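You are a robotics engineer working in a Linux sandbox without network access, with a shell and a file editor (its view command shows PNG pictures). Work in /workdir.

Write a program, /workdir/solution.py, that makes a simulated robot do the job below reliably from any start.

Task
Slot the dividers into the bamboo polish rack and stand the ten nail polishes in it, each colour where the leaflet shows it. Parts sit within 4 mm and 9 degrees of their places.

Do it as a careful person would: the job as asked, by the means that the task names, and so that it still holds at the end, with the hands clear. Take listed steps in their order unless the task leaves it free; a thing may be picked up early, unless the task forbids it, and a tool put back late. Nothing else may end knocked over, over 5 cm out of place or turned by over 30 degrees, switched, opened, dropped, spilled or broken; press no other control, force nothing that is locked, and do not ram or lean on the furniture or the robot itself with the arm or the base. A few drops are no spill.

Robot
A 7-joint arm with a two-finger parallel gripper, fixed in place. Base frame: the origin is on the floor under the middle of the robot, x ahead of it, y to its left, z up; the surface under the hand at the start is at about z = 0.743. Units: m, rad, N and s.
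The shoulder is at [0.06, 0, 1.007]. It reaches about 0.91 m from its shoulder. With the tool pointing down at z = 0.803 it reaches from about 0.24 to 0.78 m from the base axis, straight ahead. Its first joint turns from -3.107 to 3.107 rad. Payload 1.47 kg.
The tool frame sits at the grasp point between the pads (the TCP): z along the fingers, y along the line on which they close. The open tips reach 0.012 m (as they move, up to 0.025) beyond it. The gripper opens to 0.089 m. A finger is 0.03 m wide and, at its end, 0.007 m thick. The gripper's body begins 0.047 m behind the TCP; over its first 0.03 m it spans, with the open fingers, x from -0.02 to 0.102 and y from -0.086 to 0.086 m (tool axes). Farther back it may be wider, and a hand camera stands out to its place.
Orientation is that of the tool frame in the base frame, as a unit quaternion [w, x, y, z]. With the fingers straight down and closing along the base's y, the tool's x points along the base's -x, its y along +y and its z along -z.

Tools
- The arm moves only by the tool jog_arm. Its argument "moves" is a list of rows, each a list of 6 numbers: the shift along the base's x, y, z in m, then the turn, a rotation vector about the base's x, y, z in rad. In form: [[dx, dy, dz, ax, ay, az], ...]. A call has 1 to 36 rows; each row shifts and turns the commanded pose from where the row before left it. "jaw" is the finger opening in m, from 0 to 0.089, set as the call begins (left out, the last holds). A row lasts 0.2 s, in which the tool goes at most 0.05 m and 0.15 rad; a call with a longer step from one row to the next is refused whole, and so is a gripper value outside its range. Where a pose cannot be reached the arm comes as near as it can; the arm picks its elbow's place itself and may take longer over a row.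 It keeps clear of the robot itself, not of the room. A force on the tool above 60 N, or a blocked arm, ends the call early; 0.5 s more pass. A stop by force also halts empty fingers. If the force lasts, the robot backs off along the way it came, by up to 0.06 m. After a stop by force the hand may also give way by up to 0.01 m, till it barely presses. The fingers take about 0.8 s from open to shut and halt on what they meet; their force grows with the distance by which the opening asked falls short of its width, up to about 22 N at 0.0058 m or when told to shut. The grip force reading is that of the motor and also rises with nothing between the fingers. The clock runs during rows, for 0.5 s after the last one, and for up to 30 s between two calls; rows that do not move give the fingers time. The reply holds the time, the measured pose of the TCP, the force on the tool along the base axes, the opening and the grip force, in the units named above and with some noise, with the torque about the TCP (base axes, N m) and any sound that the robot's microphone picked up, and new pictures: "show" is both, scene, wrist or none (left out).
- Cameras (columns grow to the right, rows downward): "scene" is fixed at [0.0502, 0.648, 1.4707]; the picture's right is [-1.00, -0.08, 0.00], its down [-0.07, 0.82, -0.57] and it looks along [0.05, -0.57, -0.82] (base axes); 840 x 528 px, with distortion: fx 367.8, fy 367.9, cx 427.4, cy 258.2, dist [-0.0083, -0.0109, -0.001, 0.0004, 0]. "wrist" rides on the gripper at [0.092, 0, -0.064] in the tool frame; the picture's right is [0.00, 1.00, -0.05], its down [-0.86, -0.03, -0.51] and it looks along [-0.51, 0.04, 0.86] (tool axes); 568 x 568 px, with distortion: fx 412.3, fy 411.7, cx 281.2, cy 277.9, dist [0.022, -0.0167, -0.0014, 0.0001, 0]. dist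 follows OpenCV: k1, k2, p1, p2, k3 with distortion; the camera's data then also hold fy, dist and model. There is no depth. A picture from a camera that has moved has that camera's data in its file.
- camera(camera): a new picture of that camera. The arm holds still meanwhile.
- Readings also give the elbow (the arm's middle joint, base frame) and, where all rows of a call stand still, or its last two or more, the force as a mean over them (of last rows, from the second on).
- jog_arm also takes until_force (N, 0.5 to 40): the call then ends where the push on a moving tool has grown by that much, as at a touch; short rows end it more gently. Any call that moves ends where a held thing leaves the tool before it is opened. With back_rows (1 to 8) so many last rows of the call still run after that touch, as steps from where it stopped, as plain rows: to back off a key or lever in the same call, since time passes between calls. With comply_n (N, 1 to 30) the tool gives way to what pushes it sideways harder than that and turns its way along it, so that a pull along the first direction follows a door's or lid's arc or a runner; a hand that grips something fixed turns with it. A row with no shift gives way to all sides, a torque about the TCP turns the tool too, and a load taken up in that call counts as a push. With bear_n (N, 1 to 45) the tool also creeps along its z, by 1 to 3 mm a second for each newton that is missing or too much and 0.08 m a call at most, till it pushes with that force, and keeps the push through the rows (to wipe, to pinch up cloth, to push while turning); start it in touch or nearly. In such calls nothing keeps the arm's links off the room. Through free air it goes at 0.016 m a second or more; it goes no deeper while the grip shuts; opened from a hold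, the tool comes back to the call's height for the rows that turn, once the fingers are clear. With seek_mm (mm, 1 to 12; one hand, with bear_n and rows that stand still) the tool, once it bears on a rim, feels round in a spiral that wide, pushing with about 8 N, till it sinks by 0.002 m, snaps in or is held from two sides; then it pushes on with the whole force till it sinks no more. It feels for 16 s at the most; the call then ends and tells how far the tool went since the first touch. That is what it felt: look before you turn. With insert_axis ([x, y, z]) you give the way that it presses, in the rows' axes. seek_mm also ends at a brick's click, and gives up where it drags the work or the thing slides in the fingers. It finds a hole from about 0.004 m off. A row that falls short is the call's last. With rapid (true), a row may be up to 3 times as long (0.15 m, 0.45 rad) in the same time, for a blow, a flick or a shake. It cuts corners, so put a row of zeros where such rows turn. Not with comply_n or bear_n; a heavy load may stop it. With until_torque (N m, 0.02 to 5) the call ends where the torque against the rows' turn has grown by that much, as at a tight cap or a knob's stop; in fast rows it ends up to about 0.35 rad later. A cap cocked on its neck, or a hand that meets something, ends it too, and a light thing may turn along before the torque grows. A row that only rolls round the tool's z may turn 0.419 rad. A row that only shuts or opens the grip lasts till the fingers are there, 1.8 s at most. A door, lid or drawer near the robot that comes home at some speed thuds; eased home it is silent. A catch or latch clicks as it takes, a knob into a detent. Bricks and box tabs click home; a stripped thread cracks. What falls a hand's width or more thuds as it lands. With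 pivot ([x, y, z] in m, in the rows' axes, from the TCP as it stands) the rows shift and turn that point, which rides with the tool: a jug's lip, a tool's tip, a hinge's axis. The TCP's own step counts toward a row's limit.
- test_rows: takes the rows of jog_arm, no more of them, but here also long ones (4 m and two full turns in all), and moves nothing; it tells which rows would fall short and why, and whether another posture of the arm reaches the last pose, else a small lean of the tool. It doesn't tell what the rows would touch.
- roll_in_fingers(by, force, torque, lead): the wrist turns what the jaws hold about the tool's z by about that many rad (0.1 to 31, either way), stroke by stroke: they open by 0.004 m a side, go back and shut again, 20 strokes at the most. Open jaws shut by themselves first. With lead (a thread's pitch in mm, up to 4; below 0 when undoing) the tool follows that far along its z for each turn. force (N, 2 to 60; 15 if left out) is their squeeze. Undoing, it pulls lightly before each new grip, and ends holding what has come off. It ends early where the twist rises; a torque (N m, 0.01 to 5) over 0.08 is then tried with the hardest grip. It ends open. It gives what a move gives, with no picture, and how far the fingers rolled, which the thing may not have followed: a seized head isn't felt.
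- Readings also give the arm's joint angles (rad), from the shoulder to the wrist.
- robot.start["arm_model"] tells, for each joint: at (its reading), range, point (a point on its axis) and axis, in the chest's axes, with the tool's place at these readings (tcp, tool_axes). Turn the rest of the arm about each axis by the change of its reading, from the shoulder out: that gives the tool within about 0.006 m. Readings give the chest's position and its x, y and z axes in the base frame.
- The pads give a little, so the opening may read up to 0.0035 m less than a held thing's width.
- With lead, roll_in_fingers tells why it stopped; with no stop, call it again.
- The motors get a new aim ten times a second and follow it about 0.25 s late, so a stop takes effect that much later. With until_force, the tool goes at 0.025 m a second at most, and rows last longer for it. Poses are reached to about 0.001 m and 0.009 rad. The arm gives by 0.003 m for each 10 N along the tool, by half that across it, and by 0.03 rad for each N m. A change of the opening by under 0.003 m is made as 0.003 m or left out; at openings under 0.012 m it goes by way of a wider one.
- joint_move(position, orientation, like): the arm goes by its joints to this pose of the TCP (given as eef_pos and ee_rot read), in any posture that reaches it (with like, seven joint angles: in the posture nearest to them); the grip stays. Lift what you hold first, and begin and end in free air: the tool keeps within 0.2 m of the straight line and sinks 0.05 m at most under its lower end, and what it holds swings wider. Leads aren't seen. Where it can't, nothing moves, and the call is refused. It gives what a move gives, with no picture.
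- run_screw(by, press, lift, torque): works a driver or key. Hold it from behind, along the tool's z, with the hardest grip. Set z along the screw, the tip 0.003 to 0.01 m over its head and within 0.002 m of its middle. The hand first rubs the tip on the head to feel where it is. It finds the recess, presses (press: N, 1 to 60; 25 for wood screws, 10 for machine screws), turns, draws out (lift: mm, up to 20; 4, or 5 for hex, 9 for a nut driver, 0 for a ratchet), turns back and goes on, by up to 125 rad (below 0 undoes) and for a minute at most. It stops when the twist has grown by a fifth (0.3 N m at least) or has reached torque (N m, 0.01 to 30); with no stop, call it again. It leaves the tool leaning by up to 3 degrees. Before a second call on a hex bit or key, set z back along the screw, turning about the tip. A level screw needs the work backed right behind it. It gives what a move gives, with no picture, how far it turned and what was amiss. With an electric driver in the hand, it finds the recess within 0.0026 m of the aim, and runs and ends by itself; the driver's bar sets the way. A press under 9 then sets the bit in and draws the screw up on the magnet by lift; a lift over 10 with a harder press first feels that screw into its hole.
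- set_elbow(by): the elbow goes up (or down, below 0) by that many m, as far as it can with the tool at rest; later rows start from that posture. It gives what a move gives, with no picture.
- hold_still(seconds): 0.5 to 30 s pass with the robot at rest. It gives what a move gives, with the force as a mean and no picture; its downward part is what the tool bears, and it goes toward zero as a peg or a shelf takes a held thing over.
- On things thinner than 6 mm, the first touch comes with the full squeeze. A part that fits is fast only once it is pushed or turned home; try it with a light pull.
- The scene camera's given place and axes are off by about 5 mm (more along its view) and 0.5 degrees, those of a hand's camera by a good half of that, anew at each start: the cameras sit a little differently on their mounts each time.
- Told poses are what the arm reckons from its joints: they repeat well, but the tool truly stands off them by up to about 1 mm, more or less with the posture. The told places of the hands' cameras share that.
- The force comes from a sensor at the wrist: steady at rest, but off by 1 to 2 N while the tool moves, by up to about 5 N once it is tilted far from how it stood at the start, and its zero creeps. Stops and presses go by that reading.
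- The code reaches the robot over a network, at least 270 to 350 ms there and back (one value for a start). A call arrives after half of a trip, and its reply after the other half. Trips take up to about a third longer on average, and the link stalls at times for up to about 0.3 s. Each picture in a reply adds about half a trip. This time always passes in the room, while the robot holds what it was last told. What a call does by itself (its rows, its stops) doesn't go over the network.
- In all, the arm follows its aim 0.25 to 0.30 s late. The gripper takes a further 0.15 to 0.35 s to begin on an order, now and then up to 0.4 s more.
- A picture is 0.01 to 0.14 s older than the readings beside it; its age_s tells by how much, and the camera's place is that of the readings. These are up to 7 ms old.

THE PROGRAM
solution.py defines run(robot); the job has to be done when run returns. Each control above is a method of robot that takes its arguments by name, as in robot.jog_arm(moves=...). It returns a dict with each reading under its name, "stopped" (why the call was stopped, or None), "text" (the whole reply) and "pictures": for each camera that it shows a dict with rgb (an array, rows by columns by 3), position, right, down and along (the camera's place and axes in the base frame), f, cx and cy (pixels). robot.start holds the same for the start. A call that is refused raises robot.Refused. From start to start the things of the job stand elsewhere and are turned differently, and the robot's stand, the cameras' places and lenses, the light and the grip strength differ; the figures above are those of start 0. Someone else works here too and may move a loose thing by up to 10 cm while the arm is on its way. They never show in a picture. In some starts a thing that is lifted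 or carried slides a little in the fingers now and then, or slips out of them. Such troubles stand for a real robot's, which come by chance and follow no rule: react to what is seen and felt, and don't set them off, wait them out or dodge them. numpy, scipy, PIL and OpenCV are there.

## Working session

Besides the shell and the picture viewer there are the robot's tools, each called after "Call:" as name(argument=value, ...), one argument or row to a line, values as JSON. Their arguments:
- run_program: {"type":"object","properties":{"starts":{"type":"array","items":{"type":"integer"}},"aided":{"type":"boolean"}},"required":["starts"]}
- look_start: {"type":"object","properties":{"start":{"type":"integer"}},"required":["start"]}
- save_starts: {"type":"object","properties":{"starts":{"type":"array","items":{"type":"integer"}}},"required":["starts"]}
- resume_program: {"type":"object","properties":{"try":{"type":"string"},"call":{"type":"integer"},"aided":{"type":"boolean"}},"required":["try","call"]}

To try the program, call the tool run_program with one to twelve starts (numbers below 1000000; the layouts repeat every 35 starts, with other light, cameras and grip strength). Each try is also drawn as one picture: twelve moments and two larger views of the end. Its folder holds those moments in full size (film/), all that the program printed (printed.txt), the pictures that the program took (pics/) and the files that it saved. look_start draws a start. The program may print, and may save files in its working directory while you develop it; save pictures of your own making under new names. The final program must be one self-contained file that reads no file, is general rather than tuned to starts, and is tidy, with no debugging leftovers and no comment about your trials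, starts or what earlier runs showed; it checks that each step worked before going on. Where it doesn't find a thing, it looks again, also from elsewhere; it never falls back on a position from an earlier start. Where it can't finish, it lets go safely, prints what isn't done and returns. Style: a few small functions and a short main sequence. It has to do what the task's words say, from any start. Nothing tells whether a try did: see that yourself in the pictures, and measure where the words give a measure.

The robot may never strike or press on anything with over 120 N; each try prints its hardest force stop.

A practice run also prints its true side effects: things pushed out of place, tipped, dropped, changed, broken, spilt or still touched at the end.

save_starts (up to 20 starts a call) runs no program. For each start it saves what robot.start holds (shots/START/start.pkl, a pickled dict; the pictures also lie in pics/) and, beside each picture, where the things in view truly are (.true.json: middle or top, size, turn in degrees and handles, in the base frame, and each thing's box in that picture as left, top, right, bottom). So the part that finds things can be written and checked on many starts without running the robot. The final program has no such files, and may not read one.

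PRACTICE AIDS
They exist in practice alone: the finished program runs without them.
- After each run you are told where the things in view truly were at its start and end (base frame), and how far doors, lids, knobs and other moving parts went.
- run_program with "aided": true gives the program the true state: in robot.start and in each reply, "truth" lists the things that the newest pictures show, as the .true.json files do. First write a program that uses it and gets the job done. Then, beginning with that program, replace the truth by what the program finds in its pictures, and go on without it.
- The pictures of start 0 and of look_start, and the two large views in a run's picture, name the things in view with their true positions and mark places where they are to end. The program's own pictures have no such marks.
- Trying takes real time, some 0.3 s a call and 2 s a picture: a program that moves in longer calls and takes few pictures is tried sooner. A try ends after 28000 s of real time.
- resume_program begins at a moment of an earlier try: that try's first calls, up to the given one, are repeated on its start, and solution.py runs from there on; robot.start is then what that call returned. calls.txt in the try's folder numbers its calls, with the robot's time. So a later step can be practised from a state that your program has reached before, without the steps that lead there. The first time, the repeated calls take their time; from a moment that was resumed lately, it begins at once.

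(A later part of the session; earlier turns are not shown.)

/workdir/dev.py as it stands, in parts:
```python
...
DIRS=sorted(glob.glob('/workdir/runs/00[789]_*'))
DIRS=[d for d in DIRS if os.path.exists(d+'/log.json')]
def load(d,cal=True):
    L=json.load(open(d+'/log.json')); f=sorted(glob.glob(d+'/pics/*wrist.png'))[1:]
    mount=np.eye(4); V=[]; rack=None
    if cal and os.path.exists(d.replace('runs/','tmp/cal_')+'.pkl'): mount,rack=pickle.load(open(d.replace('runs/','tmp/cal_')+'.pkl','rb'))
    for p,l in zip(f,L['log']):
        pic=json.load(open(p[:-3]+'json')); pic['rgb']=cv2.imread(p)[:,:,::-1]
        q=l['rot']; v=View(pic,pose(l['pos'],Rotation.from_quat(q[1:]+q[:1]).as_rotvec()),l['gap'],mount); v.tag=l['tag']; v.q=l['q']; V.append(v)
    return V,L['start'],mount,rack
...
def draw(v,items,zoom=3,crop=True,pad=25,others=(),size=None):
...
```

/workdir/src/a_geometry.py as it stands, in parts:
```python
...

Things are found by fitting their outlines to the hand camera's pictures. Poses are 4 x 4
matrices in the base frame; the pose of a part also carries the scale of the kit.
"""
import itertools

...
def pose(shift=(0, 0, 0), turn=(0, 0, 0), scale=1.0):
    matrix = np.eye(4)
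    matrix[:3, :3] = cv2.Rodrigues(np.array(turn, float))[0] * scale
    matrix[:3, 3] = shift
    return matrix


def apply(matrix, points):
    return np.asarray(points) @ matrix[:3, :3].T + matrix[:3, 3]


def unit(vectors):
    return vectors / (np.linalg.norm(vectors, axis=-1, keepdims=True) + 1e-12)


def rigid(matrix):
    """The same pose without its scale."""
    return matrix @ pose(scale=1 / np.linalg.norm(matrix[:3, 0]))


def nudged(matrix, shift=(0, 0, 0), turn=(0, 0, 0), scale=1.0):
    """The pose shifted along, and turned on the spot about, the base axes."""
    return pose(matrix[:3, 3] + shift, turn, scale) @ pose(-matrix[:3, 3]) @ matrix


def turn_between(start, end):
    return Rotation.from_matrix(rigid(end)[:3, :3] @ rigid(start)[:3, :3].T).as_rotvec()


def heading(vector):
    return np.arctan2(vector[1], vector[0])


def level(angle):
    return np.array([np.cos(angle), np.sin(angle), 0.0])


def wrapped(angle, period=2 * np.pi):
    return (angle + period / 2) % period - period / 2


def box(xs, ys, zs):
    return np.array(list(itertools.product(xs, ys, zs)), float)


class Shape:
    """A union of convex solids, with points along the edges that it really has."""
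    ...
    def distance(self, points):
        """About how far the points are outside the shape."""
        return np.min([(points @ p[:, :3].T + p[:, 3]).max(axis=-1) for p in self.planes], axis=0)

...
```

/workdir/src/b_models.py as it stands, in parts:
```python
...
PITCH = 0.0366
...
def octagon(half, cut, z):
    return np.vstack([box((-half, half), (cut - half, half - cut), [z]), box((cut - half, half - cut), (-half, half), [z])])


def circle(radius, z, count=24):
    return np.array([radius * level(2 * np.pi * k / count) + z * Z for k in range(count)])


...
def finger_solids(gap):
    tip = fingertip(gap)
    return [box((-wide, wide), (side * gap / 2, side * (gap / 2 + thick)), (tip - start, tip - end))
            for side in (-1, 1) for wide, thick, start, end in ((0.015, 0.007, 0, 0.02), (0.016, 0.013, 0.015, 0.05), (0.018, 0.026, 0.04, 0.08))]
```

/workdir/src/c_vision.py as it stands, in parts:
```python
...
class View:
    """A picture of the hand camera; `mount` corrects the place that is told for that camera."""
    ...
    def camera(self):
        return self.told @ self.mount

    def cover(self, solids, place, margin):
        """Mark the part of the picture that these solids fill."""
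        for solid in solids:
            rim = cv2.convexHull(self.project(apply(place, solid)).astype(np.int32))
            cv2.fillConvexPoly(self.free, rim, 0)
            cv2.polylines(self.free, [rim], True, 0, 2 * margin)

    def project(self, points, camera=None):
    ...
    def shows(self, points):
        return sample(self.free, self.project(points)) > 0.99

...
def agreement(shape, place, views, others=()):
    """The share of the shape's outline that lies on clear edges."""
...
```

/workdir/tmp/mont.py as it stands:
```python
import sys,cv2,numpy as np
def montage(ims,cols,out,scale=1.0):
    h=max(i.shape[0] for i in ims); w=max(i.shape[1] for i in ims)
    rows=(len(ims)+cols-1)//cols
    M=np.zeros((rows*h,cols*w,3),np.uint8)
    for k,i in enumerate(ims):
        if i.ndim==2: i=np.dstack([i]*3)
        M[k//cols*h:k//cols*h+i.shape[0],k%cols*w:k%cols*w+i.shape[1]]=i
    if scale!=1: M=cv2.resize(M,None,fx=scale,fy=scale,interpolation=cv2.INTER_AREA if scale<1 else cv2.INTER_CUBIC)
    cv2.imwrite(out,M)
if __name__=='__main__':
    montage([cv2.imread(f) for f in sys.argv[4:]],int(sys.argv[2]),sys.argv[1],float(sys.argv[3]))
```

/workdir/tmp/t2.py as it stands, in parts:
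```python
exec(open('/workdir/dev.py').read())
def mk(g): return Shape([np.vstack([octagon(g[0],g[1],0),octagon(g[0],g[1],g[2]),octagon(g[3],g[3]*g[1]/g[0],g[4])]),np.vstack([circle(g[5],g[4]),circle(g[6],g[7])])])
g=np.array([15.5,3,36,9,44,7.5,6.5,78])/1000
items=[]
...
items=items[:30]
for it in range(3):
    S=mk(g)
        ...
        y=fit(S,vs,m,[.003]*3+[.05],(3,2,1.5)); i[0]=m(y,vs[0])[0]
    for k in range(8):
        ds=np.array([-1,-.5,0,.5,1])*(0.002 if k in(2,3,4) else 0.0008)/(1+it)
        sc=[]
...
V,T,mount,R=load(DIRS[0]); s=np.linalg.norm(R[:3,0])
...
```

View /workdir/tmp/m.jpg

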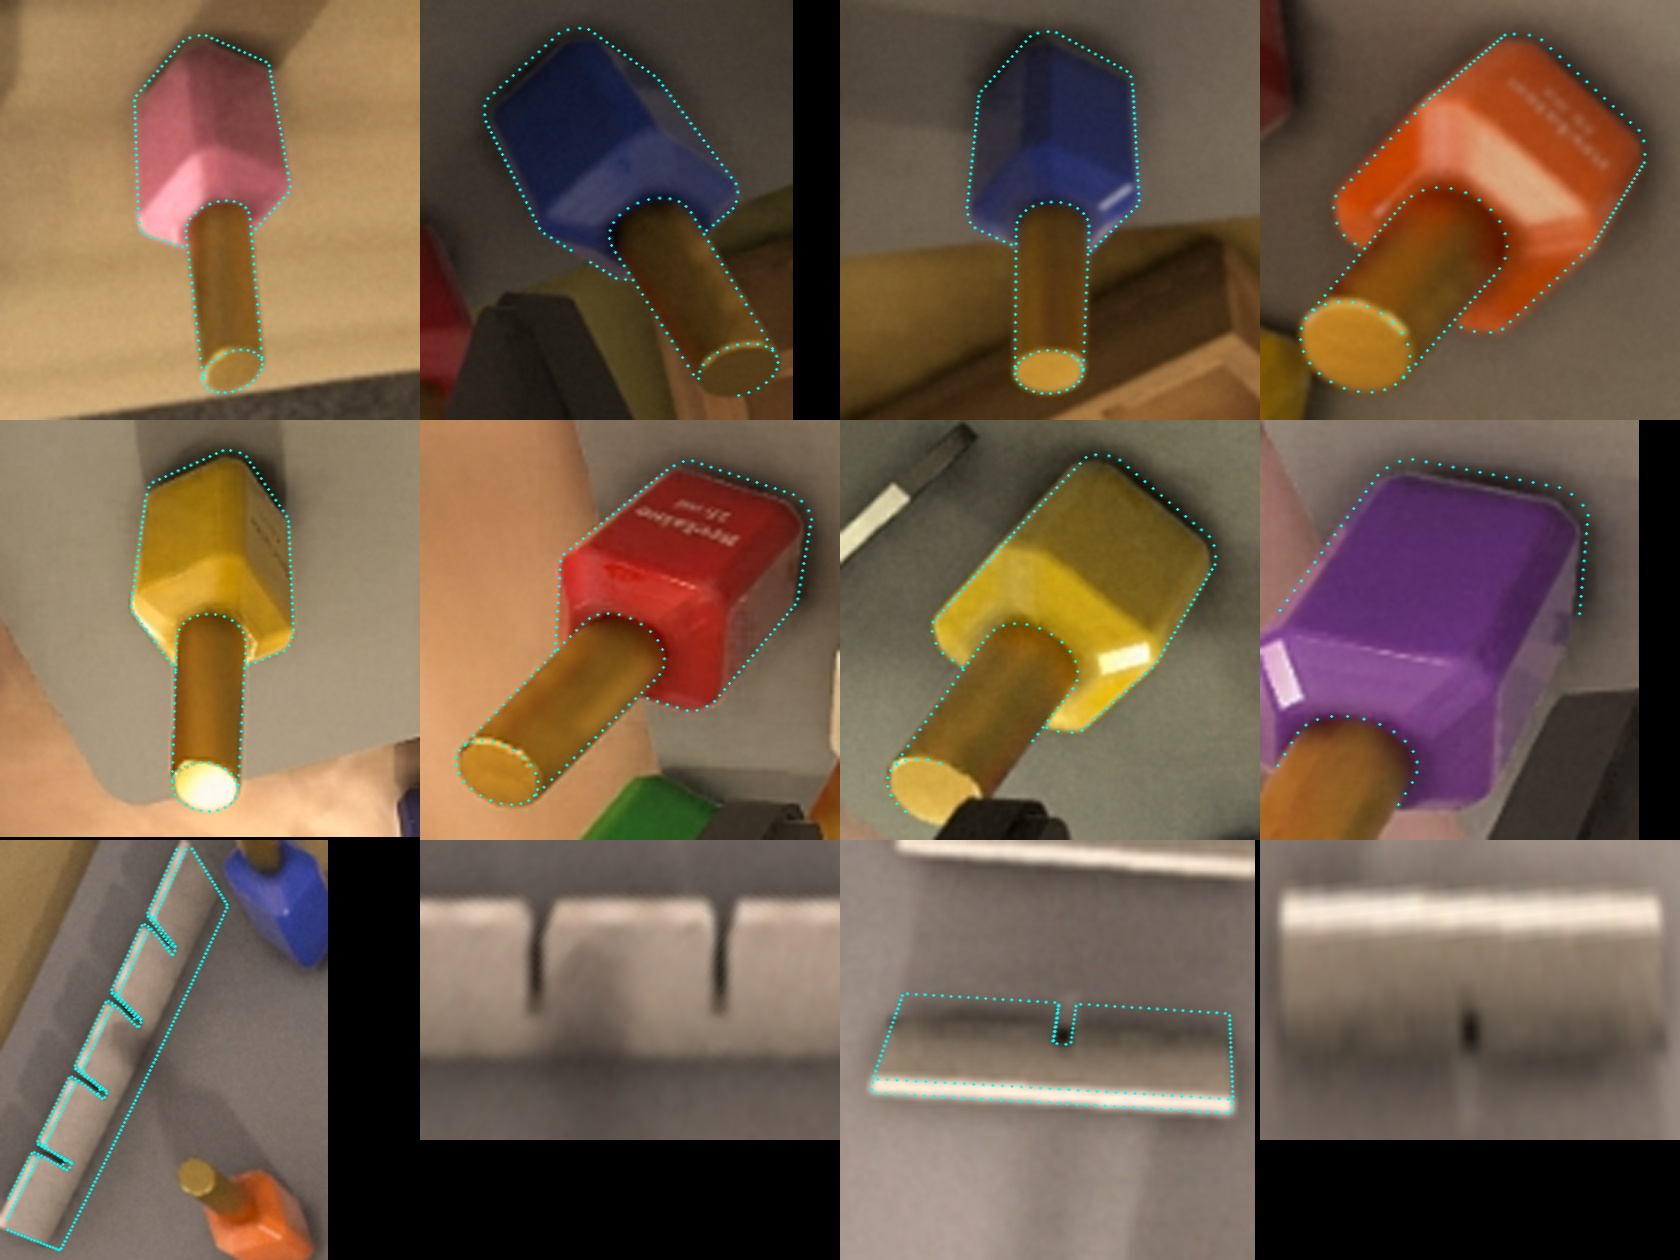

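```bash
cd /workdir; echo "if os.path.exists('/workdir/tmp/m.jpg'): os.remove('/workdir/tmp/m.jpg')" >> dev.py; python3 - <<'E'
s=open('tmp/t2.py').read()
s=s.replace("octagon(g[0],g[1],0),","octagon(g[8],g[8]*g[1]/g[0],0),octagon(g[0],g[1],g[9]),").replace("[15.5,3,36,9,44,7.5,6.5,78]","[15.5,3.6,37,9,43,7.9,6.5,78,13.5,3]").replace("range(8)","range(10)").replace("eye(8)","eye(10)").replace("k in(2,3,4)","k in(2,3,4,8,9)").replace("range(3)","range(5)")
exec(s[:s.index("S=mk(g)\nims")])
ims=[]
for st in (0,1,2,3,4,8,17,22,31,30,14,23):
    d=pickle.load(open(f'shots/{st}/start.pkl','rb')); q=d['ee_rot']; T=pose(d['eef_pos'],Rotation.from_quat(q[1:]+q[:1]).as_rotvec())
    v=View(d['pictures']['scene'],T,0.089,np.eye(4))
    H=Shape(finger_solids(.089)+[box((-.038,.038),(-.06,.06),(-.15,-.077)),box((.07,.115),(-.022,.022),(-.095,-.05)),np.vstack([circle(.045,-.15),circle(.045,-.28)])],0.006)
    v.free[:]=1
    if v.shows(T[None,:3,3])[0] and (v.project(T[None,:3,3])>20).all(): ims.append(draw(v,[(H,T)],size=400,pad=12))
montage(ims[:8],4,'tmp/m.jpg')
E
```

```text
41
[15.1  3.6 37.   9.  43.   7.9  6.5 78.  11.5  3. ] 0.8066700079405263
[15.1  3.6 37.   9.5 43.   7.9  6.5 77.8 12.   3.5] 0.817647907032575
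[15.1    3.6   37.     9.5   43.     7.9    6.5   77.8   11.667  3.5  ] 0.8182607919256244
[15.2    3.8   37.     9.25  43.     7.9    6.6   77.6   11.667  3.75 ] 0.8232483576527462
[15.2    3.8   37.     9.45  43.2    7.9    6.6   77.68  11.667  3.55 ] 0.824215366138684
```

View /workdir/tmp/m.jpg

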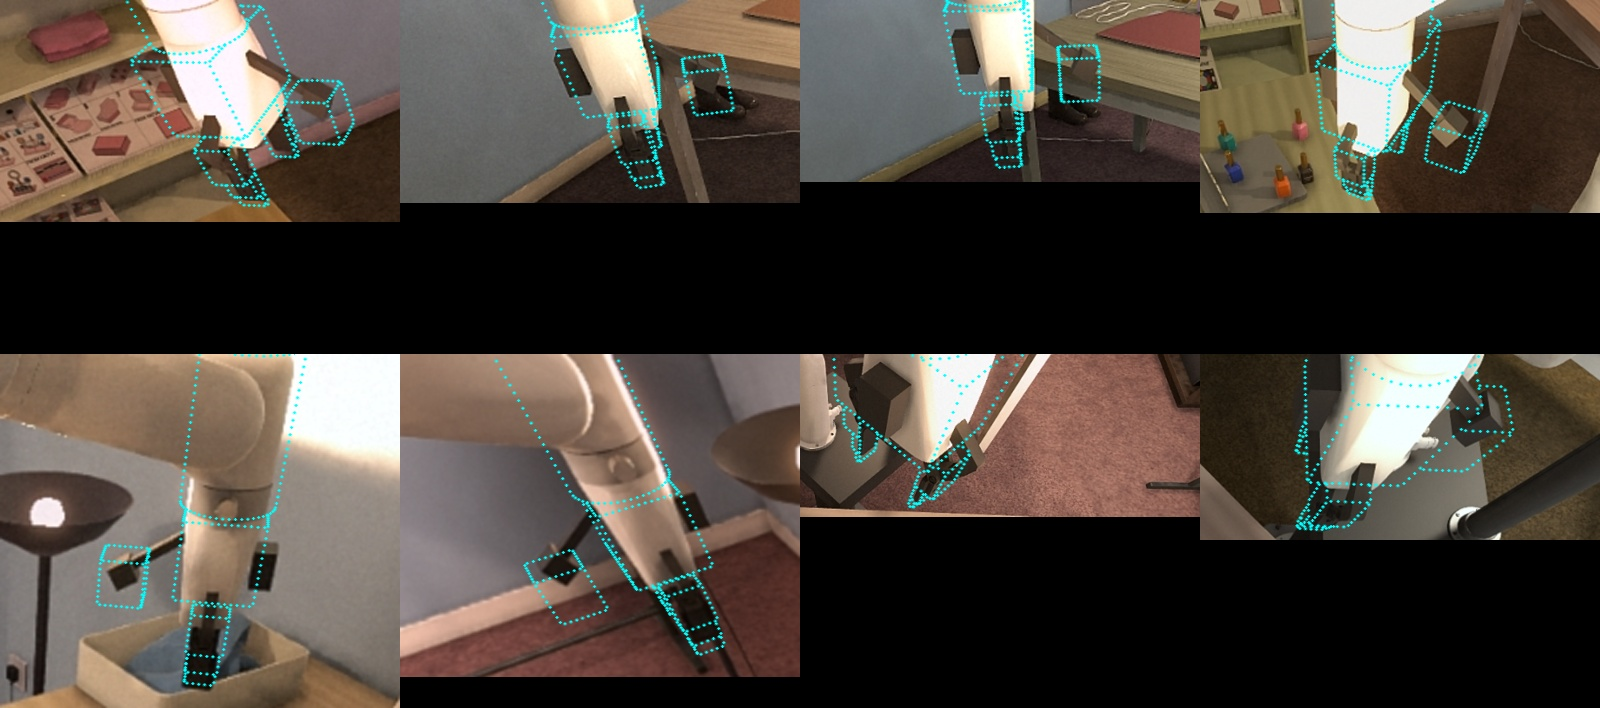

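```bash
cd /workdir
python3 - <<'E'
s=open('src/b_models.py').read()
s=s[:s.index('PITCH =')]+'''PITCH = 0.03665
RACK_X, RACK_Y, RACK_TOP, RACK_FLOOR = 0.099, 0.0441, 0.034, 0.005
WALL, LINER = 0.006, 0.003
GROOVE, MOUTH, MOUTH_DEPTH = 0.0038, 0.0068, 0.004
LONG, SHORT, DIVIDER_TOP, THICK = 0.0925, 0.0376, 0.036, 0.003
CROSSINGS = PITCH * np.array([-1.5, -0.5, 0.5, 1.5])
BODY, BODY_TOP, NECK, CAP_TOP, CAP = 0.0153, 0.037, 0.043, 0.0778, 0.0145
TRAY_TOP, TRAY_SLOT = 0.015, 0.004


def comb(half, slots, across, bottom, top):
    """The teeth of a strip along x whose slots widen at the top."""
    def teeth(width, zs):
        cuts = np.r_[-half, np.add.outer(slots, [-width / 2, width / 2]).ravel(), half]
        return [box(cut, across, zs) for cut in cuts.reshape(-1, 2)]
    shoulder = top - np.sign(top - bottom) * MOUTH_DEPTH
    return [np.vstack(pair) for pair in zip(teeth(GROOVE, (bottom, shoulder)), teeth(MOUTH, [top]))]


def rack_solids():
    x, y, up = RACK_X - WALL, RACK_Y - WALL, (RACK_FLOOR, RACK_TOP)
    solids = [box((-RACK_X, RACK_X), (-RACK_Y, RACK_Y), (0, RACK_FLOOR))]
    for side in (-1, 1):
        solids += [box((-RACK_X, RACK_X), (side * y, side * RACK_Y), up), box((side * x, side * RACK_X), (-y, y), up)]
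        solids += comb(x, CROSSINGS, (side * (y - LINER), side * y), *up)
        solids += [tooth[:, [1, 0, 2]] for tooth in comb(y - LINER, [0], (side * (x - LINER), side * x), *up)]
    return solids


def divider_solids(half, slots, slotted_edge):
    faces, middle = (-THICK / 2, THICK / 2), DIVIDER_TOP / 2
    return [box((-half, half), faces, (middle, DIVIDER_TOP - slotted_edge))] + comb(half, slots, faces, middle, slotted_edge)


def octagon(half, z):
    long, short = (-half, half), (-0.75 * half, 0.75 * half)
    return np.vstack([box(long, short, [z]), box(short, long, [z])])


def circle(radius, z, count=24):
    return np.array([radius * level(2 * np.pi * k / count) + z * Z for k in range(count)])


RACK = Shape(rack_solids())
LONG_DIVIDER = Shape(divider_solids(LONG, CROSSINGS, DIVIDER_TOP))
SHORT_DIVIDER = Shape(divider_solids(SHORT, [0], 0))
BOTTLE = Shape([np.vstack([octagon(0.0117, 0), octagon(BODY, 0.0036), octagon(BODY, BODY_TOP), octagon(0.0095, NECK)]),
                np.vstack([circle(0.0079, NECK), circle(0.0066, CAP_TOP)])])
PALM = Shape([np.vstack([box((-0.02, 0.02), (-0.055, 0.055), [-0.055]), circle(0.046, -0.15, 12), circle(0.048, -0.29, 12)]),
              box((0.072, 0.113), (-0.024, 0.024), (-0.095, -0.055)), box((0.03, 0.08), (-0.01, 0.01), (-0.12, -0.085)),
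              box((-0.056, -0.03), (-0.02, 0.02), (-0.135, -0.085))], 0.015)


def fingertip(gap):
    """How far the fingertips reach beyond the TCP at this opening."""
    return np.interp(gap, [0, 0.02, 0.035, 0.05, 0.07, 0.089], [0.025, 0.025, 0.0243, 0.0225, 0.018, 0.012])


def finger_solids(gap):
    tip = fingertip(gap)
    sections = ((0.015, 0.007, 0, 0.02), (0.016, 0.013, 0.02, 0.045), (0.018, 0.028, 0.045, 0.08))
    return [box((-wide, wide), (side * gap / 2, side * (gap / 2 + thick)), (tip - start, tip - end))
            for side in (-1, 1) for wide, thick, start, end in sections]


'''
open('src/b_models.py','w').write(s)
E
cat > src/d_arm.py <<'E'
# ---------------------------------------------------------------- the arm

SHOULDER = np.array([0.06, 0.0, 1.007])
UPPER_ARM, FOREARM, WRIST_OFFSET, TOOL_LENGTH = 0.2977, 0.3512, 0.076, 0.247
UPPER_BEND, FORE_BEND = 0.1773, 0.2225
REACH, OPEN = 0.638, 0.089
CAMERA, SIGHT = np.array([0.09, 0.0, -0.066]), unit(np.array([-0.42, 0.0, 0.907]))


class Trouble(Exception):
    """A step did not work out."""


def azimuth(point):
    return heading(point - SHOULDER)


def tool_pose(point, facing, lean=0.0):
    """The tool pointing down, its camera toward `facing`, its tip leaning that way by `lean`."""
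    return pose(point, Z * facing) @ pose(turn=-Y * lean) @ pose(turn=X * np.pi)


def wrist(tool):
    """The wrist's centre as seen from the shoulder, and about what the last joint reads."""
    behind = tool[:3, 3] - TOOL_LENGTH * tool[:3, 2] - SHOULDER
    outward = unit(behind - tool[:3, 2] * (behind @ tool[:3, 2]))
    return behind - WRIST_OFFSET * outward, -np.arctan2(outward @ tool[:3, 1], outward @ tool[:3, 0])


def stretch(tool):
    return np.linalg.norm(wrist(tool)[0])


def posture(tool):
    """Rough joint angles for this pose, with the elbow up."""
    (centre, roll), span = wrist(tool), stretch(tool)
    elbow = np.arccos(np.clip((span ** 2 - UPPER_ARM ** 2 - FOREARM ** 2) / (2 * UPPER_ARM * FOREARM), -1, 1))
    upper = np.arccos(centre[2] / span) - np.arctan2(FOREARM * np.sin(elbow), UPPER_ARM + FOREARM * np.cos(elbow))
    x, y, z = Rotation.from_euler("ZY", [heading(centre), upper + elbow + FORE_BEND]).inv().apply(tool[:3, 2])
    twist = wrapped(np.arctan2(-y, -x), np.pi)
    bend = np.arctan2(-x * np.cos(twist) - y * np.sin(twist), z)
    hand = Rotation.from_euler("ZY", [heading(centre), upper + elbow + FORE_BEND]) * Rotation.from_euler("ZY", [twist, -bend])
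    roll = heading(-hand.inv().apply(tool[:3, 0]))
    return [heading(centre), upper - UPPER_BEND, 0.0, elbow + UPPER_BEND + FORE_BEND, twist, -bend, roll]


def within_reach(tool):
    """The pose, drawn toward the robot as far as that is needed."""
    for _ in range(100):
        if stretch(tool) <= REACH:
            break
        tool = nudged(tool, -0.002 * level(heading(wrist(tool)[0])))
    return tool


def hand_points(gap):
    return np.vstack([PALM.points, finger_points(round(gap, 3))])


@functools.lru_cache
def finger_points(gap):
    return np.vstack([Shape(finger_solids(gap), 0.005).points] + finger_solids(gap))


def rows_between(start, goal, step):
    move = np.r_[goal[:3, 3] - start[:3, 3], turn_between(start, goal)]
    count = int(max(1, np.ceil(np.linalg.norm(move[:3]) / step), np.ceil(np.linalg.norm(move[3:]) / min(0.12, 10 * step))))
    return [(move / count).tolist()] * count


class Arm:
    """The robot with its latest readings. `load` holds the points of a carried thing, in the tool frame."""

    def __init__(self, robot):
        self.robot, self.mount, self.load = robot, np.eye(4), np.zeros((0, 3))
        self.safe_height = 0.91
        self.note(robot.start)

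    def note(self, reply):
        w, x, y, z = reply["ee_rot"]
        self.tool = pose(reply["eef_pos"], Rotation.from_quat([x, y, z, w]).as_rotvec())
        self.gap, self.force, self.stopped = reply["finger_gap"], np.array(reply["ft_force"]), reply["stopped"]

    def look(self):
        return View(self.robot.camera(camera="wrist")["pictures"]["wrist"], self.tool, self.gap, self.mount)

    def jaw(self, gap):
        self.note(self.robot.jog_arm(moves=[[0.0] * 6], jaw=float(gap)))

    def jog(self, *goals, step=0.03, **options):
        """Go straight from pose to pose; False if something stopped the arm."""
        rows = [row for pair in zip((self.tool,) + goals, goals) for row in rows_between(*pair, step)]
        for first in range(0, len(rows), 36):
            self.note(self.robot.jog_arm(moves=rows[first:first + 36], **options))
            if self.stopped:
                return False
        return True

    def way_up(self, tool):
        """Poses that lead from this one up to where hand and load clear all that stands on the table."""
        rise = self.safe_height - apply(tool, np.vstack([hand_points(self.gap), self.load]))[:, 2].min()
        return [within_reach(nudged(tool, Z * up)) for up in np.linspace(0, rise, 2 + int(rise / 0.03))[1:]] if rise > 0.003 else []

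    def rise(self):
        way = self.way_up(self.tool)
        return not way or self.jog(*way)

    def travel(self, goal):
        """Go up, over and down to the pose."""
        way = self.way_up(goal)[::-1] + [goal]
        x, y, z, w = Rotation.from_matrix(goal[:3, :3]).as_quat().tolist()
        if not self.rise():
            raise Trouble(f"the arm was stopped: {self.stopped}")
        try:
            self.note(self.robot.joint_move(position=way[0][:3, 3].tolist(), orientation=[w, x, y, z],
                                            like=[float(angle) for angle in posture(way[0])]))
        except self.robot.Refused as refusal:
            raise Trouble(f"the arm cannot get there: {refusal}") from refusal
        if self.stopped or (way[1:] and not self.jog(*way[1:])):
            raise Trouble(f"the arm was stopped: {self.stopped}")

    def look_at(self, point, side=0.0, distance=0.24, lean=0.0):
        """A picture of the point, with the camera `side` rad round from the far side of it."""
        outward = np.cross(level(azimuth(point)), Z)
        for more in np.arange(0, 1.2, 0.05):
            tool = nudged(tool_pose(point, azimuth(point) + side, lean), turn=outward * more) @ pose(-CAMERA - SIGHT * distance)
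            tool = ([tool] + self.way_up(tool))[-1] if stretch(tool) < REACH - 0.02 else tool
            if stretch(tool) < REACH - 0.01:
                break
        self.travel(tool)
        return self.look()


E
sed -i 's/^import itertools/import functools\nimport itertools/' src/a_geometry.py
python3 - <<'E'
exec(open('/workdir/dev.py').read())
V,T,m,R=load(DIRS[0])
for v in V[3:9]+V[22:29]: print(v.tag,np.array(posture(v.tool)),np.array(v.q))
ims=[]
for d in DIRS[:2]:
    V,T,m,R=load(d)
    for v in V[-4:]:
        v.free[:]=0;v.free[2:-2,2:-2]=1; v.rgb=(255*(v.rgb/255.)**.6).astype(np.uint8)
        ims.append(draw(v,[(Shape(finger_solids(v.gap)),v.tool)],zoom=1.5,crop=False)[480:]); print(v.gap)
montage([ims[i] for i in (0,2,7,5)],2,'tmp/m.jpg')
E
```

```text
find [ 0.876  0.012  0.     2.037 -0.011  0.597  0.014] [ 0.4    0.014  0.478  2.037 -0.019  0.597  0.019]
rack [ 0.43   0.093  0.     1.971  0.003  1.075 -2.166] [ 0.344  0.094  0.091  1.97  -0.005  1.075 -2.159]
rack [ 0.435  0.168  0.     1.877  0.003  1.095 -1.161] [ 0.391  0.169  0.049  1.876 -0.007  1.096 -1.155]
rack [ 0.392  0.195  0.     1.977  0.005  0.971 -0.01 ] [ 0.438  0.195 -0.047  1.976  0.016  0.972 -0.016]
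rack [0.352 0.165 0.    1.88  0.002 1.095 1.158] [ 0.396  0.166 -0.047  1.88   0.009  1.094  1.155]
rack [ 0.357  0.095  0.     1.969 -0.002  1.077  2.16 ] [ 0.449  0.094 -0.094  1.97   0.01   1.073  2.15 ]
leaf [ 0.132  0.204  0.     2.362 -0.007 -0.626  0.006] [ 1.831 -1.079 -1.503  2.196 -2.395  0.696  1.491]
leaf [ 0.48   0.2    0.     2.363 -0.004 -0.621  0.006] [-0.951  1.253  1.688  2.22  -2.4    0.812  1.351]
leaf [ 0.831  0.201  0.     2.363 -0.    -0.62   0.001] [-0.604  1.227  1.681  2.217 -2.393  0.794  1.365]
div [0.154 0.821 0.    1.023 0.001 1.202 0.778] [ 0.154  0.822  0.002  1.021 -0.002  1.203  0.778]
div [ 0.986  0.284  0.     1.841 -0.004  1.014 -1.35 ] [ 0.935  0.284  0.056  1.841 -0.023  1.014 -1.337]
div [ 0.782  0.399  0.     1.675  0.001  1.065 -1.556] [ 0.773  0.4    0.01   1.676 -0.005  1.065 -1.553]
bot [-0.159  0.341  0.     1.812  0.     0.988  0.001] [-0.147  0.342 -0.014  1.812  0.007  0.988 -0.003]
0.0888
0.05
0.02
0.0
0.089
0.0499
0.0198
0.0
```

View /workdir/tmp/m.jpg

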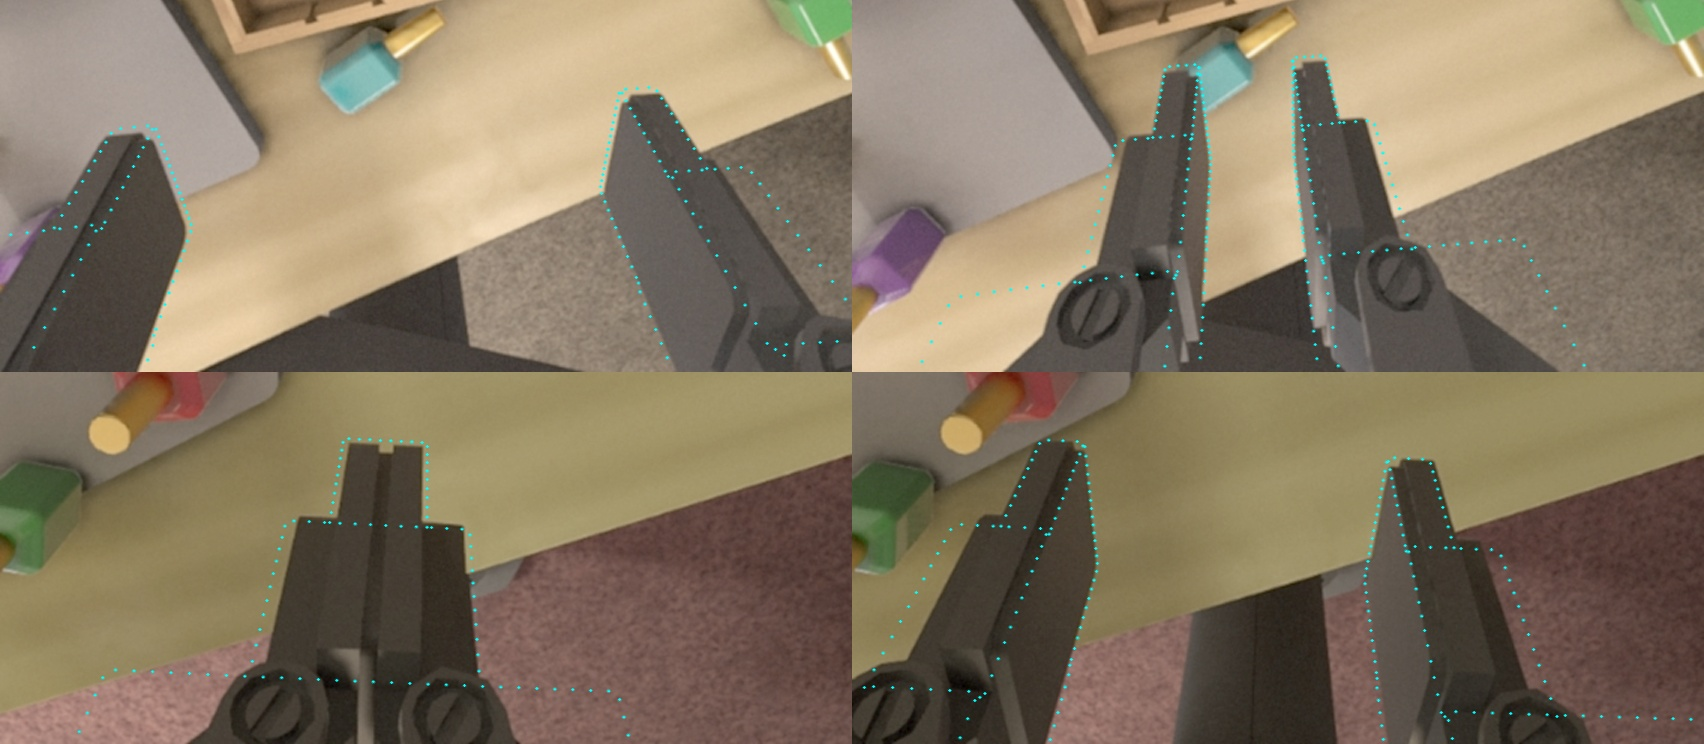

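```bash
cd /workdir; python3 - <<'E'
s=open('src/b_models.py').read()
s=s[:s.index('def fingertip')]+'''def fingertip(gap):
    """How far the fingertips reach beyond the TCP at this opening."""
    return np.interp(gap, [0, 0.02, 0.05, 0.07, 0.089], [0.0248, 0.0247, 0.0222, 0.018, 0.0115])


def finger_solids(gap):
    tip, half = fingertip(gap), gap / 2
    finger = [box((-0.015, 0.015), (half, half + 0.007), (tip, tip - 0.02)),
              box((-0.016, 0.016), (half, half + 0.0125), (tip - 0.019, tip - 0.045)),
              np.vstack([box((-0.018, 0.018), (half, half + 0.014), [tip - 0.044]),
                         box((-0.018, 0.018), (half, half + 0.045), [tip - 0.075])])]
    return finger + [solid * [1, -1, 1] for solid in finger]


'''
open('src/b_models.py','w').write(s)
s=open('src/d_arm.py').read()
a=s.index('def wrist(tool)');b=s.index('def within_reach')
s=s[:a]+'''def wrist(tool):
    """The wrist's centre as seen from the shoulder."""
    behind = tool[:3, 3] - TOOL_LENGTH * tool[:3, 2] - SHOULDER
    return behind - WRIST_OFFSET * unit(behind - tool[:3, 2] * (behind @ tool[:3, 2]))


def stretch(tool):
    return np.linalg.norm(wrist(tool))


def posture(tool):
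    """Rough joint angles for this pose, with the elbow up."""
    centre, span = wrist(tool), stretch(tool)
    elbow = np.arccos(np.clip((span ** 2 - UPPER_ARM ** 2 - FOREARM ** 2) / (2 * UPPER_ARM * FOREARM), -1, 1))
    upper = np.arccos(centre[2] / span) - np.arctan2(FOREARM * np.sin(elbow), UPPER_ARM + FOREARM * np.cos(elbow))
    forearm = pose(turn=Z * heading(centre)) @ pose(turn=Y * (upper + elbow + FORE_BEND))
    x, y, z = tool[:3, 2] @ forearm[:3, :3]
    twist = wrapped(np.arctan2(y, x), np.pi)
    bend = np.arctan2(x * np.cos(twist) + y * np.sin(twist), z)
    roll = heading(-tool[:3, 0] @ (forearm @ pose(turn=Z * twist) @ pose(turn=Y * bend))[:3, :3])
    return [heading(centre), upper - UPPER_BEND, 0.0, elbow + UPPER_BEND + FORE_BEND, twist, bend, roll]


'''+s[b:]
open('src/d_arm.py','w').write(s)
E
cat > src/f_plan.py <<'E'
# ---------------------------------------------------------------- choosing grips

Grip = collections.namedtuple("Grip", "tool width opening cost")


def pad_grip(point, facing, lean, depth, width, slack, cost):
    """A grip, in the part's own frame, that has this point `depth` inside the fingertips."""
    return Grip(tool_pose(point, facing, lean) @ pose(Z * (depth - fingertip(width))), width, width + slack, cost)


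def cap_grips(scale, leans, depths=(0.012,), heights=(0.066,)):
    return [pad_grip(Z * height * scale, facing, np.radians(lean), depth, CAP * scale, 0.012, 100 * (0.012 - depth) + abs(lean) / 60)
            for facing in np.radians(np.arange(0, 360, 15)) for lean in leans for depth in depths for height in heights]


def face_grips(scale, places):
    return [pad_grip(np.array([along, 0, DIVIDER_TOP - 0.006]) * scale, facing, np.radians(lean), 0.008, THICK * scale, 0.012,
                     abs(lean) / 40 + 15 * abs(along))
            for facing in (0, np.pi) for lean in range(-20, 50, 5) for along in places]


def clearances(tools, points, scene, without):
    """How near these points of the hand come to anything, for each of the tool poses."""
    spots = np.array([apply(tool, points) for tool in tools])
    gaps = spots[..., 2] - scene.table
    for shape, place in scene.obstacles(without):
        corners = apply(place, np.vstack(shape.corners))
        near = np.all((spots > corners.min(axis=0) - 0.015) & (spots < corners.max(axis=0) + 0.015), axis=-1)
        gaps[near] = np.minimum(gaps[near], shape.distance(apply(np.linalg.inv(place), spots[near])))
    return gaps.min(axis=1)


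def way_out(tool):
    """The steepest way up along the pads."""
    return unit(Z - tool[:3, 1] * tool[2, 1])


def strains(tools, opening, lift, scene, without):
    """How unwelcome each tool pose is for reach, joint ranges and room, with the way up from it."""
    costs = np.zeros(len(tools))
    for k, tool in enumerate(tools):
        span, roll = max(stretch(tool), stretch(nudged(tool, Z * lift))), abs(posture(tool)[6])
        costs[k] = np.inf if span > REACH or roll > 2.85 else 25 * max(0, span - 0.61) + 0.15 * roll ** 2
    fair = np.flatnonzero(np.isfinite(costs))
    if len(fair):
        gaps = np.min([clearances([nudged(tools[k], way_out(tools[k]) * up) for k in fair], hand_points(opening), scene, without)
                       for up in (0, 0.02, 0.05)], axis=0)
        costs[fair] += 3 * (1 - gaps / 0.008).clip(0) ** 2 + 20 * (gaps < 0.001)
    return costs


def choose_grip(scene, thing, grips, goals, lift):
    """The grip and the goal pose that are easiest together."""
    opening = grips[0].opening
    costs = strains([rigid(thing.pose) @ grip.tool for grip in grips], opening, lift, scene, thing) + [grip.cost for grip in grips]
    best = np.argsort(costs)[:60]
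    totals = np.array([costs[best] + strains([rigid(goal) @ grips[k].tool for k in best], opening, 0.045, scene, thing) for goal in goals])
    goal, k = np.unravel_index(np.argmin(totals), totals.shape)
    if not np.isfinite(totals[goal, k]):
        raise Trouble(f"the {thing.name} is out of reach")
    return grips[best[k]], goal, totals[goal, k]


E
cat > src/z_log.py <<'E'


import json as _json, time as _time
np.set_printoptions(suppress=True, linewidth=200, precision=2)


class Logged:
    def __init__(self, robot):
        self._r, self.start, self.Refused, self.log, self.last = robot, robot.start, robot.Refused, [], robot.start

    def __getattr__(self, name):
        def call(**k):
            r = getattr(self._r, name)(**k)
            self.last = {**self.last, **r}
            self.log.append(dict(call=name, args={a: b for a, b in k.items() if a != 'moves'}, rows=len(k.get('moves', [])), pic=bool(r['pictures']),
                                 **{a: b for a, b in r.items() if a not in ('pictures', 'text')}))
            extra = [a for a in r if a not in self.start and a not in ('taken', "joints allow a turn about the tool's z of") and 'mean' not in a]
            if r['stopped'] or extra: trace('   !', len(self.log), name, r['stopped'], {a: r[a] for a in extra})
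            return r
        return call


_trace = []


def trace(*a):
    _trace.append(' '.join(str(round(x, 3)) if isinstance(x, float) else str(x) for x in a))


_run = run


def run(robot):
    global LOG
    LOG = Logged(robot)
    try:
        _run(LOG)
    finally:
        _json.dump(dict(start=robot.start.get('truth'), log=LOG.log), open('calls.json', 'w'))
        open('trace.txt', 'w').write('\n'.join(_trace) + '\n')
E
cat > tmp/exp1.py <<'E'
class Thing:
    def __init__(s,name,shape,p): s.name,s.shape,s.pose,s.seat=name,shape,p,None
class Scene:
    def obstacles(s,without=None):
        return [(RACK,s.rack)]+[(t.shape,t.pose if t.seat is None else s.rack@t.seat) for t in s.things if t is not without]
def true_pose(t,s):
    c=np.array(t['centre'],float); c[2]-=t['size'][2]/2
    return pose(c,Z*np.radians(t['yaw']),s)
def refit(shape,P,views,sp,reaches,others=()):
    m=lambda y,v:(nudged(P,y[:3],Z*y[3]),v.camera)
    y=fit(shape,views,m,sp,reaches,others); P=m(y,views[0])[0]
    trace('  fit',y*1000,agreement(shape,P,views[-1:],others)); return P
def run(robot):
    arm=Arm(robot); T=robot.start['truth']; sc=Scene()
    R0=true_pose(T[0],T[0]['size'][0]/0.198); c=R0[:3,3]+Z*0.03; a=azimuth(c)
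    vs=[arm.look_at(c+level(a+o)*r,h,d,l) for o,r,h,d,l in ((1.57,.13,0,.38,.5),(-1.57,.13,0,.38,.5),(0,.1,0,.34,.7),(0,0,2.2,.27,0),(0,0,1.2,.2,0),(0,0,0,.22,-.1),(0,0,-1.2,.2,0),(0,0,-2.2,.27,0))]
    def model(x,v): return nudged(R0,x[:3],Z*x[3],1+x[4]), v.camera@pose(x[5:8],x[8:11])
    x=fit(RACK,vs,model,[.01]*3+[.05,.03]+[.003]*3+[.005]*3,(8,8,6,4,3,2,1.5,1,1))
    sc.rack=model(x,vs[0])[0]; arm.mount[:]=pose(x[5:8],x[8:11]); trace(x*1000)
    s=np.linalg.norm(sc.rack[:3,0]); sc.table=sc.rack[2,3]; arm.safe_height=sc.table+0.14
    import pickle; pickle.dump((arm.mount,sc.rack),open('cal.pkl','wb'))
    sc.things=[Thing(t['name'],LONG_DIVIDER if 'long' in t['name'] else SHORT_DIVIDER if 'short' in t['name'] else BOTTLE,true_pose(t,s)) for t in T[1:16]]
    seats=[pose(Z*RACK_FLOOR)]+[pose((x,0,RACK_FLOOR),Z*np.pi/2) for x in CROSSINGS]+[pose((PITCH*i,PITCH*j,RACK_FLOOR)) for j in(.5,-.5) for i in range(-2,3)]
    for n,(th,seat) in enumerate(zip(sc.things,seats)):
        def tr(tag):
            t=robot.last['truth'][n+1]; r=robot.last['truth'][0]
            trace('  ',tag,len(robot.log),'in hand',apply(np.linalg.inv(arm.tool),t['centre'])*1000,'yaw',round(np.degrees(wrapped(np.radians(t['yaw'])-heading(arm.tool[:3,1]),np.pi/2)),1),'tilt',t['tilt'],'gap',arm.gap*1000,'F',arm.force,'rack',r['centre'],r['yaw'])
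        bottle=th.shape is BOTTLE
        grips=cap_grips(s,range(-10,50,10)) if bottle else face_grips(s,PITCH*np.arange(-2,3) if n==0 else [0])
        syms=[seat@pose(turn=Z*a) for a in np.arange(0,6.2,np.pi/2 if bottle else np.pi)]
        short=0.017 if 1<=n<=4 else 0
        th.pose=true_pose(robot.last['truth'][n+1],s)
        t0=_time.time()
        g,k,cost=choose_grip(sc,th,grips,[sc.rack@pose(Z*short)@q for q in syms],0.08 if bottle else 0.03)
        trace(th.name,'cost',cost,'time',_time.time()-t0,'lean',np.degrees(np.arccos(-g.tool[2,2])))
        arm.jaw(0.06); views=[]
        for up in (0.1,0.035):
            goal=nudged(rigid(th.pose)@g.tool,Z*up)
            arm.jog(goal) if views else arm.travel(within_reach(goal))
            views.append(arm.look())
            P=true_pose(robot.last['truth'][n+1],s)
            if np.linalg.norm((P-th.pose)[:2,3])>0.006:
                trace('MOVED',up,(P-th.pose)[:3,3]*1000); th.pose=P; arm.travel(within_reach(nudged(rigid(P)@g.tool,Z*0.04))); views=[arm.look()]
            th.pose=refit(th.shape,th.pose,views,[.003,.003,.0005,.05],(4,3,2,1.5,1),sc.obstacles(th))
        arm.jog(nudged(rigid(th.pose)@g.tool,Z*0.033),jaw=g.opening)
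        arm.jog(rigid(th.pose)@g.tool,step=0.005,until_force=5); tr('down')
        arm.jaw(0); tr('shut'); held=np.linalg.inv(arm.tool)@th.pose; arm.look()
        trace('  expect',apply(held,[0,0,(CAP_TOP if bottle else DIVIDER_TOP)/2])*1000)
        held=np.linalg.inv(g.tool)@pose(scale=s)
        arm.load=apply(held,np.vstack(th.shape.corners))
        arm.jog(nudged(arm.tool,Z*0.02),step=0.005); tr('lift')
        entry=(0.036 if n else 0.029)*s
        tgt=lambda up,dx=0: nudged(sc.rack@syms[k]@pose(X*dx)@np.linalg.inv(held),Z*up)
        for up in (0.12,entry+0.005):
            arm.travel(within_reach(tgt(up))) if up>0.1 else arm.jog(tgt(up))
            v=arm.look(); tr('over'); v.cover(th.shape.corners,arm.tool@held,5)
            P=true_pose(robot.last['truth'][0],s)
            if np.linalg.norm((P-sc.rack)[:2,3])>0.006: trace('RACK MOVED'); sc.rack=P
            sc.rack=refit(RACK,sc.rack,[v],[.003,.003,.001,.03],(5,3,2,1.5,1),sc.obstacles(th)[1:])
        for dx in (0,.0007,-.0007,.0014,-.0014):
            arm.jog(tgt(entry+0.003,dx),step=0.005)
            arm.jog(tgt(short if short else -0.002,dx),step=0.003,until_force=4)
            h=(arm.tool@held)[2,3]-(sc.rack@seat)[2,3]; tr('in %.1f'%(h*1000))
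            if h<short+0.005: break
            arm.look()
        arm.look(); arm.jaw(g.opening); arm.load=np.zeros((0,3)); th.seat=seat
        arm.rise(); arm.look()
        t=robot.last['truth'][n+1]; trace('  final',apply(np.linalg.inv(true_pose(robot.last['truth'][0],s)@seat),t['centre'])*1000,t['tilt'])
E
cat src/[a-d]_*.py src/f_plan.py tmp/exp1.py src/z_log.py > solution.py; python3 -c "import solution"
```

```text
Traceback (most recent call last):
  File "<string>", line 1, in <module>
    import solution
  File "/workdir/solution.py", line 450, in <module>
    Grip = collections.namedtuple("Grip", "tool width opening cost")
           ^^^^^^^^^^^
NameError: name 'collections' is not defined. Did you forget to import 'collections'?
```

Call:
run_program(
  starts=[0,13],
  aided=true,
)

```text
start 0: the program crashed; ended at 0 s after 0 calls; force stops 0; side effects: none; picture: runs/009_start0/film.png
truly, at the start (base frame, m): bamboo polish rack middle [0.52, 0.317, 0.759], turned -103.0 degrees; long divider middle [0.709, 0.193, 0.764], turned 137.0 degrees; short divider middle [0.332, 0.559, 0.764], turned 142.0 degrees; short divider middle [0.362, 0.597, 0.764], turned 142.0 degrees; short divider middle [0.415, 0.493, 0.764], turned 142.0 degrees; short divider middle [0.445, 0.531, 0.764], turned 142.0 degrees; purple nail polish middle [0.682, 0.1, 0.795], turned -47.0 degrees; black nail polish middle [0.537, 0.065, 0.781], turned -158.0 degrees; pink nail polish middle [0.738, 0.0, 0.781], turned -88.0 degrees; blue nail polish middle [0.617, 0.192, 0.795], turned -173.0 degrees; teal nail polish middle [0.305, 0.379, 0.795], turned 3.0 degrees; red nail polish middle [0.221, 0.483, 0.795], turned -47.0 degrees; green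 nail polish middle [0.741, 0.257, 0.781], turned -101.0 degrees; orange nail polish middle [0.268, 0.51, 0.795], turned -177.0 degrees; yellow nail polish middle [0.263, 0.431, 0.795], turned 118.0 degrees; white nail polish middle [0.356, 0.436, 0.795], turned 4.0 degrees
truly, at the end (base frame, m): bamboo polish rack middle [0.52, 0.317, 0.759], turned -103.0 degrees; long divider middle [0.709, 0.193, 0.764], turned 137.0 degrees; short divider middle [0.332, 0.559, 0.764], turned 142.0 degrees; short divider middle [0.362, 0.597, 0.764], turned 142.0 degrees; short divider middle [0.415, 0.493, 0.764], turned 142.0 degrees; short divider middle [0.445, 0.531, 0.764], turned 142.0 degrees; purple nail polish middle [0.682, 0.1, 0.795], turned -47.0 degrees; black nail polish middle [0.537, 0.065, 0.781], turned -158.0 degrees; pink nail polish middle [0.738, 0.0, 0.781], turned -88.0 degrees; blue nail polish middle [0.617, 0.192, 0.795], turned -173.0 degrees; teal nail polish middle [0.305, 0.379, 0.795], turned 3.0 degrees; red nail polish middle [0.221, 0.483, 0.795], turned -47.0 degrees; green nail polish middle [0.741, 0.257, 0.781], turned -101.0 degrees; orange nail polish middle [0.268, 0.51, 0.795], turned -177.0 degrees; yellow nail polish middle [0.263, 0.431, 0.795], turned 118.0 degrees; white nail polish middle [0.356, 0.436, 0.795], turned 4.0 degrees
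Traceback (most recent call last):
  File "solution.py", line 450, in <module>
    Grip = collections.namedtuple("Grip", "tool width opening cost")
           ^^^^^^^^^^^
NameError: name 'collections' is not defined. Did you forget to import 'collections'?

start 13: the program crashed; ended at 0 s after 0 calls; force stops 0; side effects: none; picture: runs/009_start13/film.png
truly, at the start (base frame, m): bamboo polish rack middle [0.467, 0.273, 0.749], turned -97.0 degrees; long divider middle [0.69, 0.17, 0.754], turned 131.0 degrees; short divider middle [0.311, 0.512, 0.754], turned 128.0 degrees; short divider middle [0.348, 0.541, 0.754], turned -51.0 degrees; short divider middle [0.374, 0.433, 0.754], turned 128.0 degrees; short divider middle [0.411, 0.461, 0.754], turned 128.0 degrees; purple nail polish middle [0.291, 0.347, 0.783], turned -162.0 degrees; black nail polish middle [0.553, 0.028, 0.769], turned 142.0 degrees; pink nail polish middle [0.577, -0.069, 0.769], turned -127.0 degrees; blue nail polish middle [0.594, 0.213, 0.783], turned 145.0 degrees; teal nail polish middle [0.24, 0.417, 0.783], turned 121.0 degrees; red nail polish middle [0.328, 0.422, 0.783], turned -96.0 degrees; green nail polish middle [0.608, 0.108, 0.783], turned 48.0 degrees; orange nail polish middle [0.713, -0.042, 0.769], turned -61.0 degrees; yellow nail polish middle [0.289, 0.475, 0.783], turned 39.0 degrees; white nail polish middle [0.195, 0.451, 0.783], turned -24.0 degrees
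truly, at the end (base frame, m): bamboo polish rack middle [0.467, 0.273, 0.749], turned -97.0 degrees; long divider middle [0.69, 0.17, 0.754], turned 131.0 degrees; short divider middle [0.311, 0.512, 0.754], turned 128.0 degrees; short divider middle [0.348, 0.541, 0.754], turned -51.0 degrees; short divider middle [0.374, 0.433, 0.754], turned 128.0 degrees; short divider middle [0.411, 0.461, 0.754], turned 128.0 degrees; purple nail polish middle [0.291, 0.347, 0.783], turned -162.0 degrees; black nail polish middle [0.553, 0.028, 0.769], turned 142.0 degrees; pink nail polish middle [0.577, -0.069, 0.769], turned -127.0 degrees; blue nail polish middle [0.594, 0.213, 0.783], turned 145.0 degrees; teal nail polish middle [0.24, 0.417, 0.783], turned 121.0 degrees; red nail polish middle [0.328, 0.422, 0.783], turned -96.0 degrees; green nail polish middle [0.608, 0.108, 0.783], turned 48.0 degrees; orange nail polish middle [0.713, -0.042, 0.769], turned -61.0 degrees; yellow nail polish middle [0.289, 0.475, 0.783], turned 39.0 degrees; white nail polish middle [0.195, 0.451, 0.783], turned -24.0 degrees
Traceback (most recent call last):
  File "solution.py", line 450, in <module>
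    Grip = collections.namedtuple("Grip", "tool width opening cost")
           ^^^^^^^^^^^
NameError: name 'collections' is not defined. Did you forget to import 'collections'?
```

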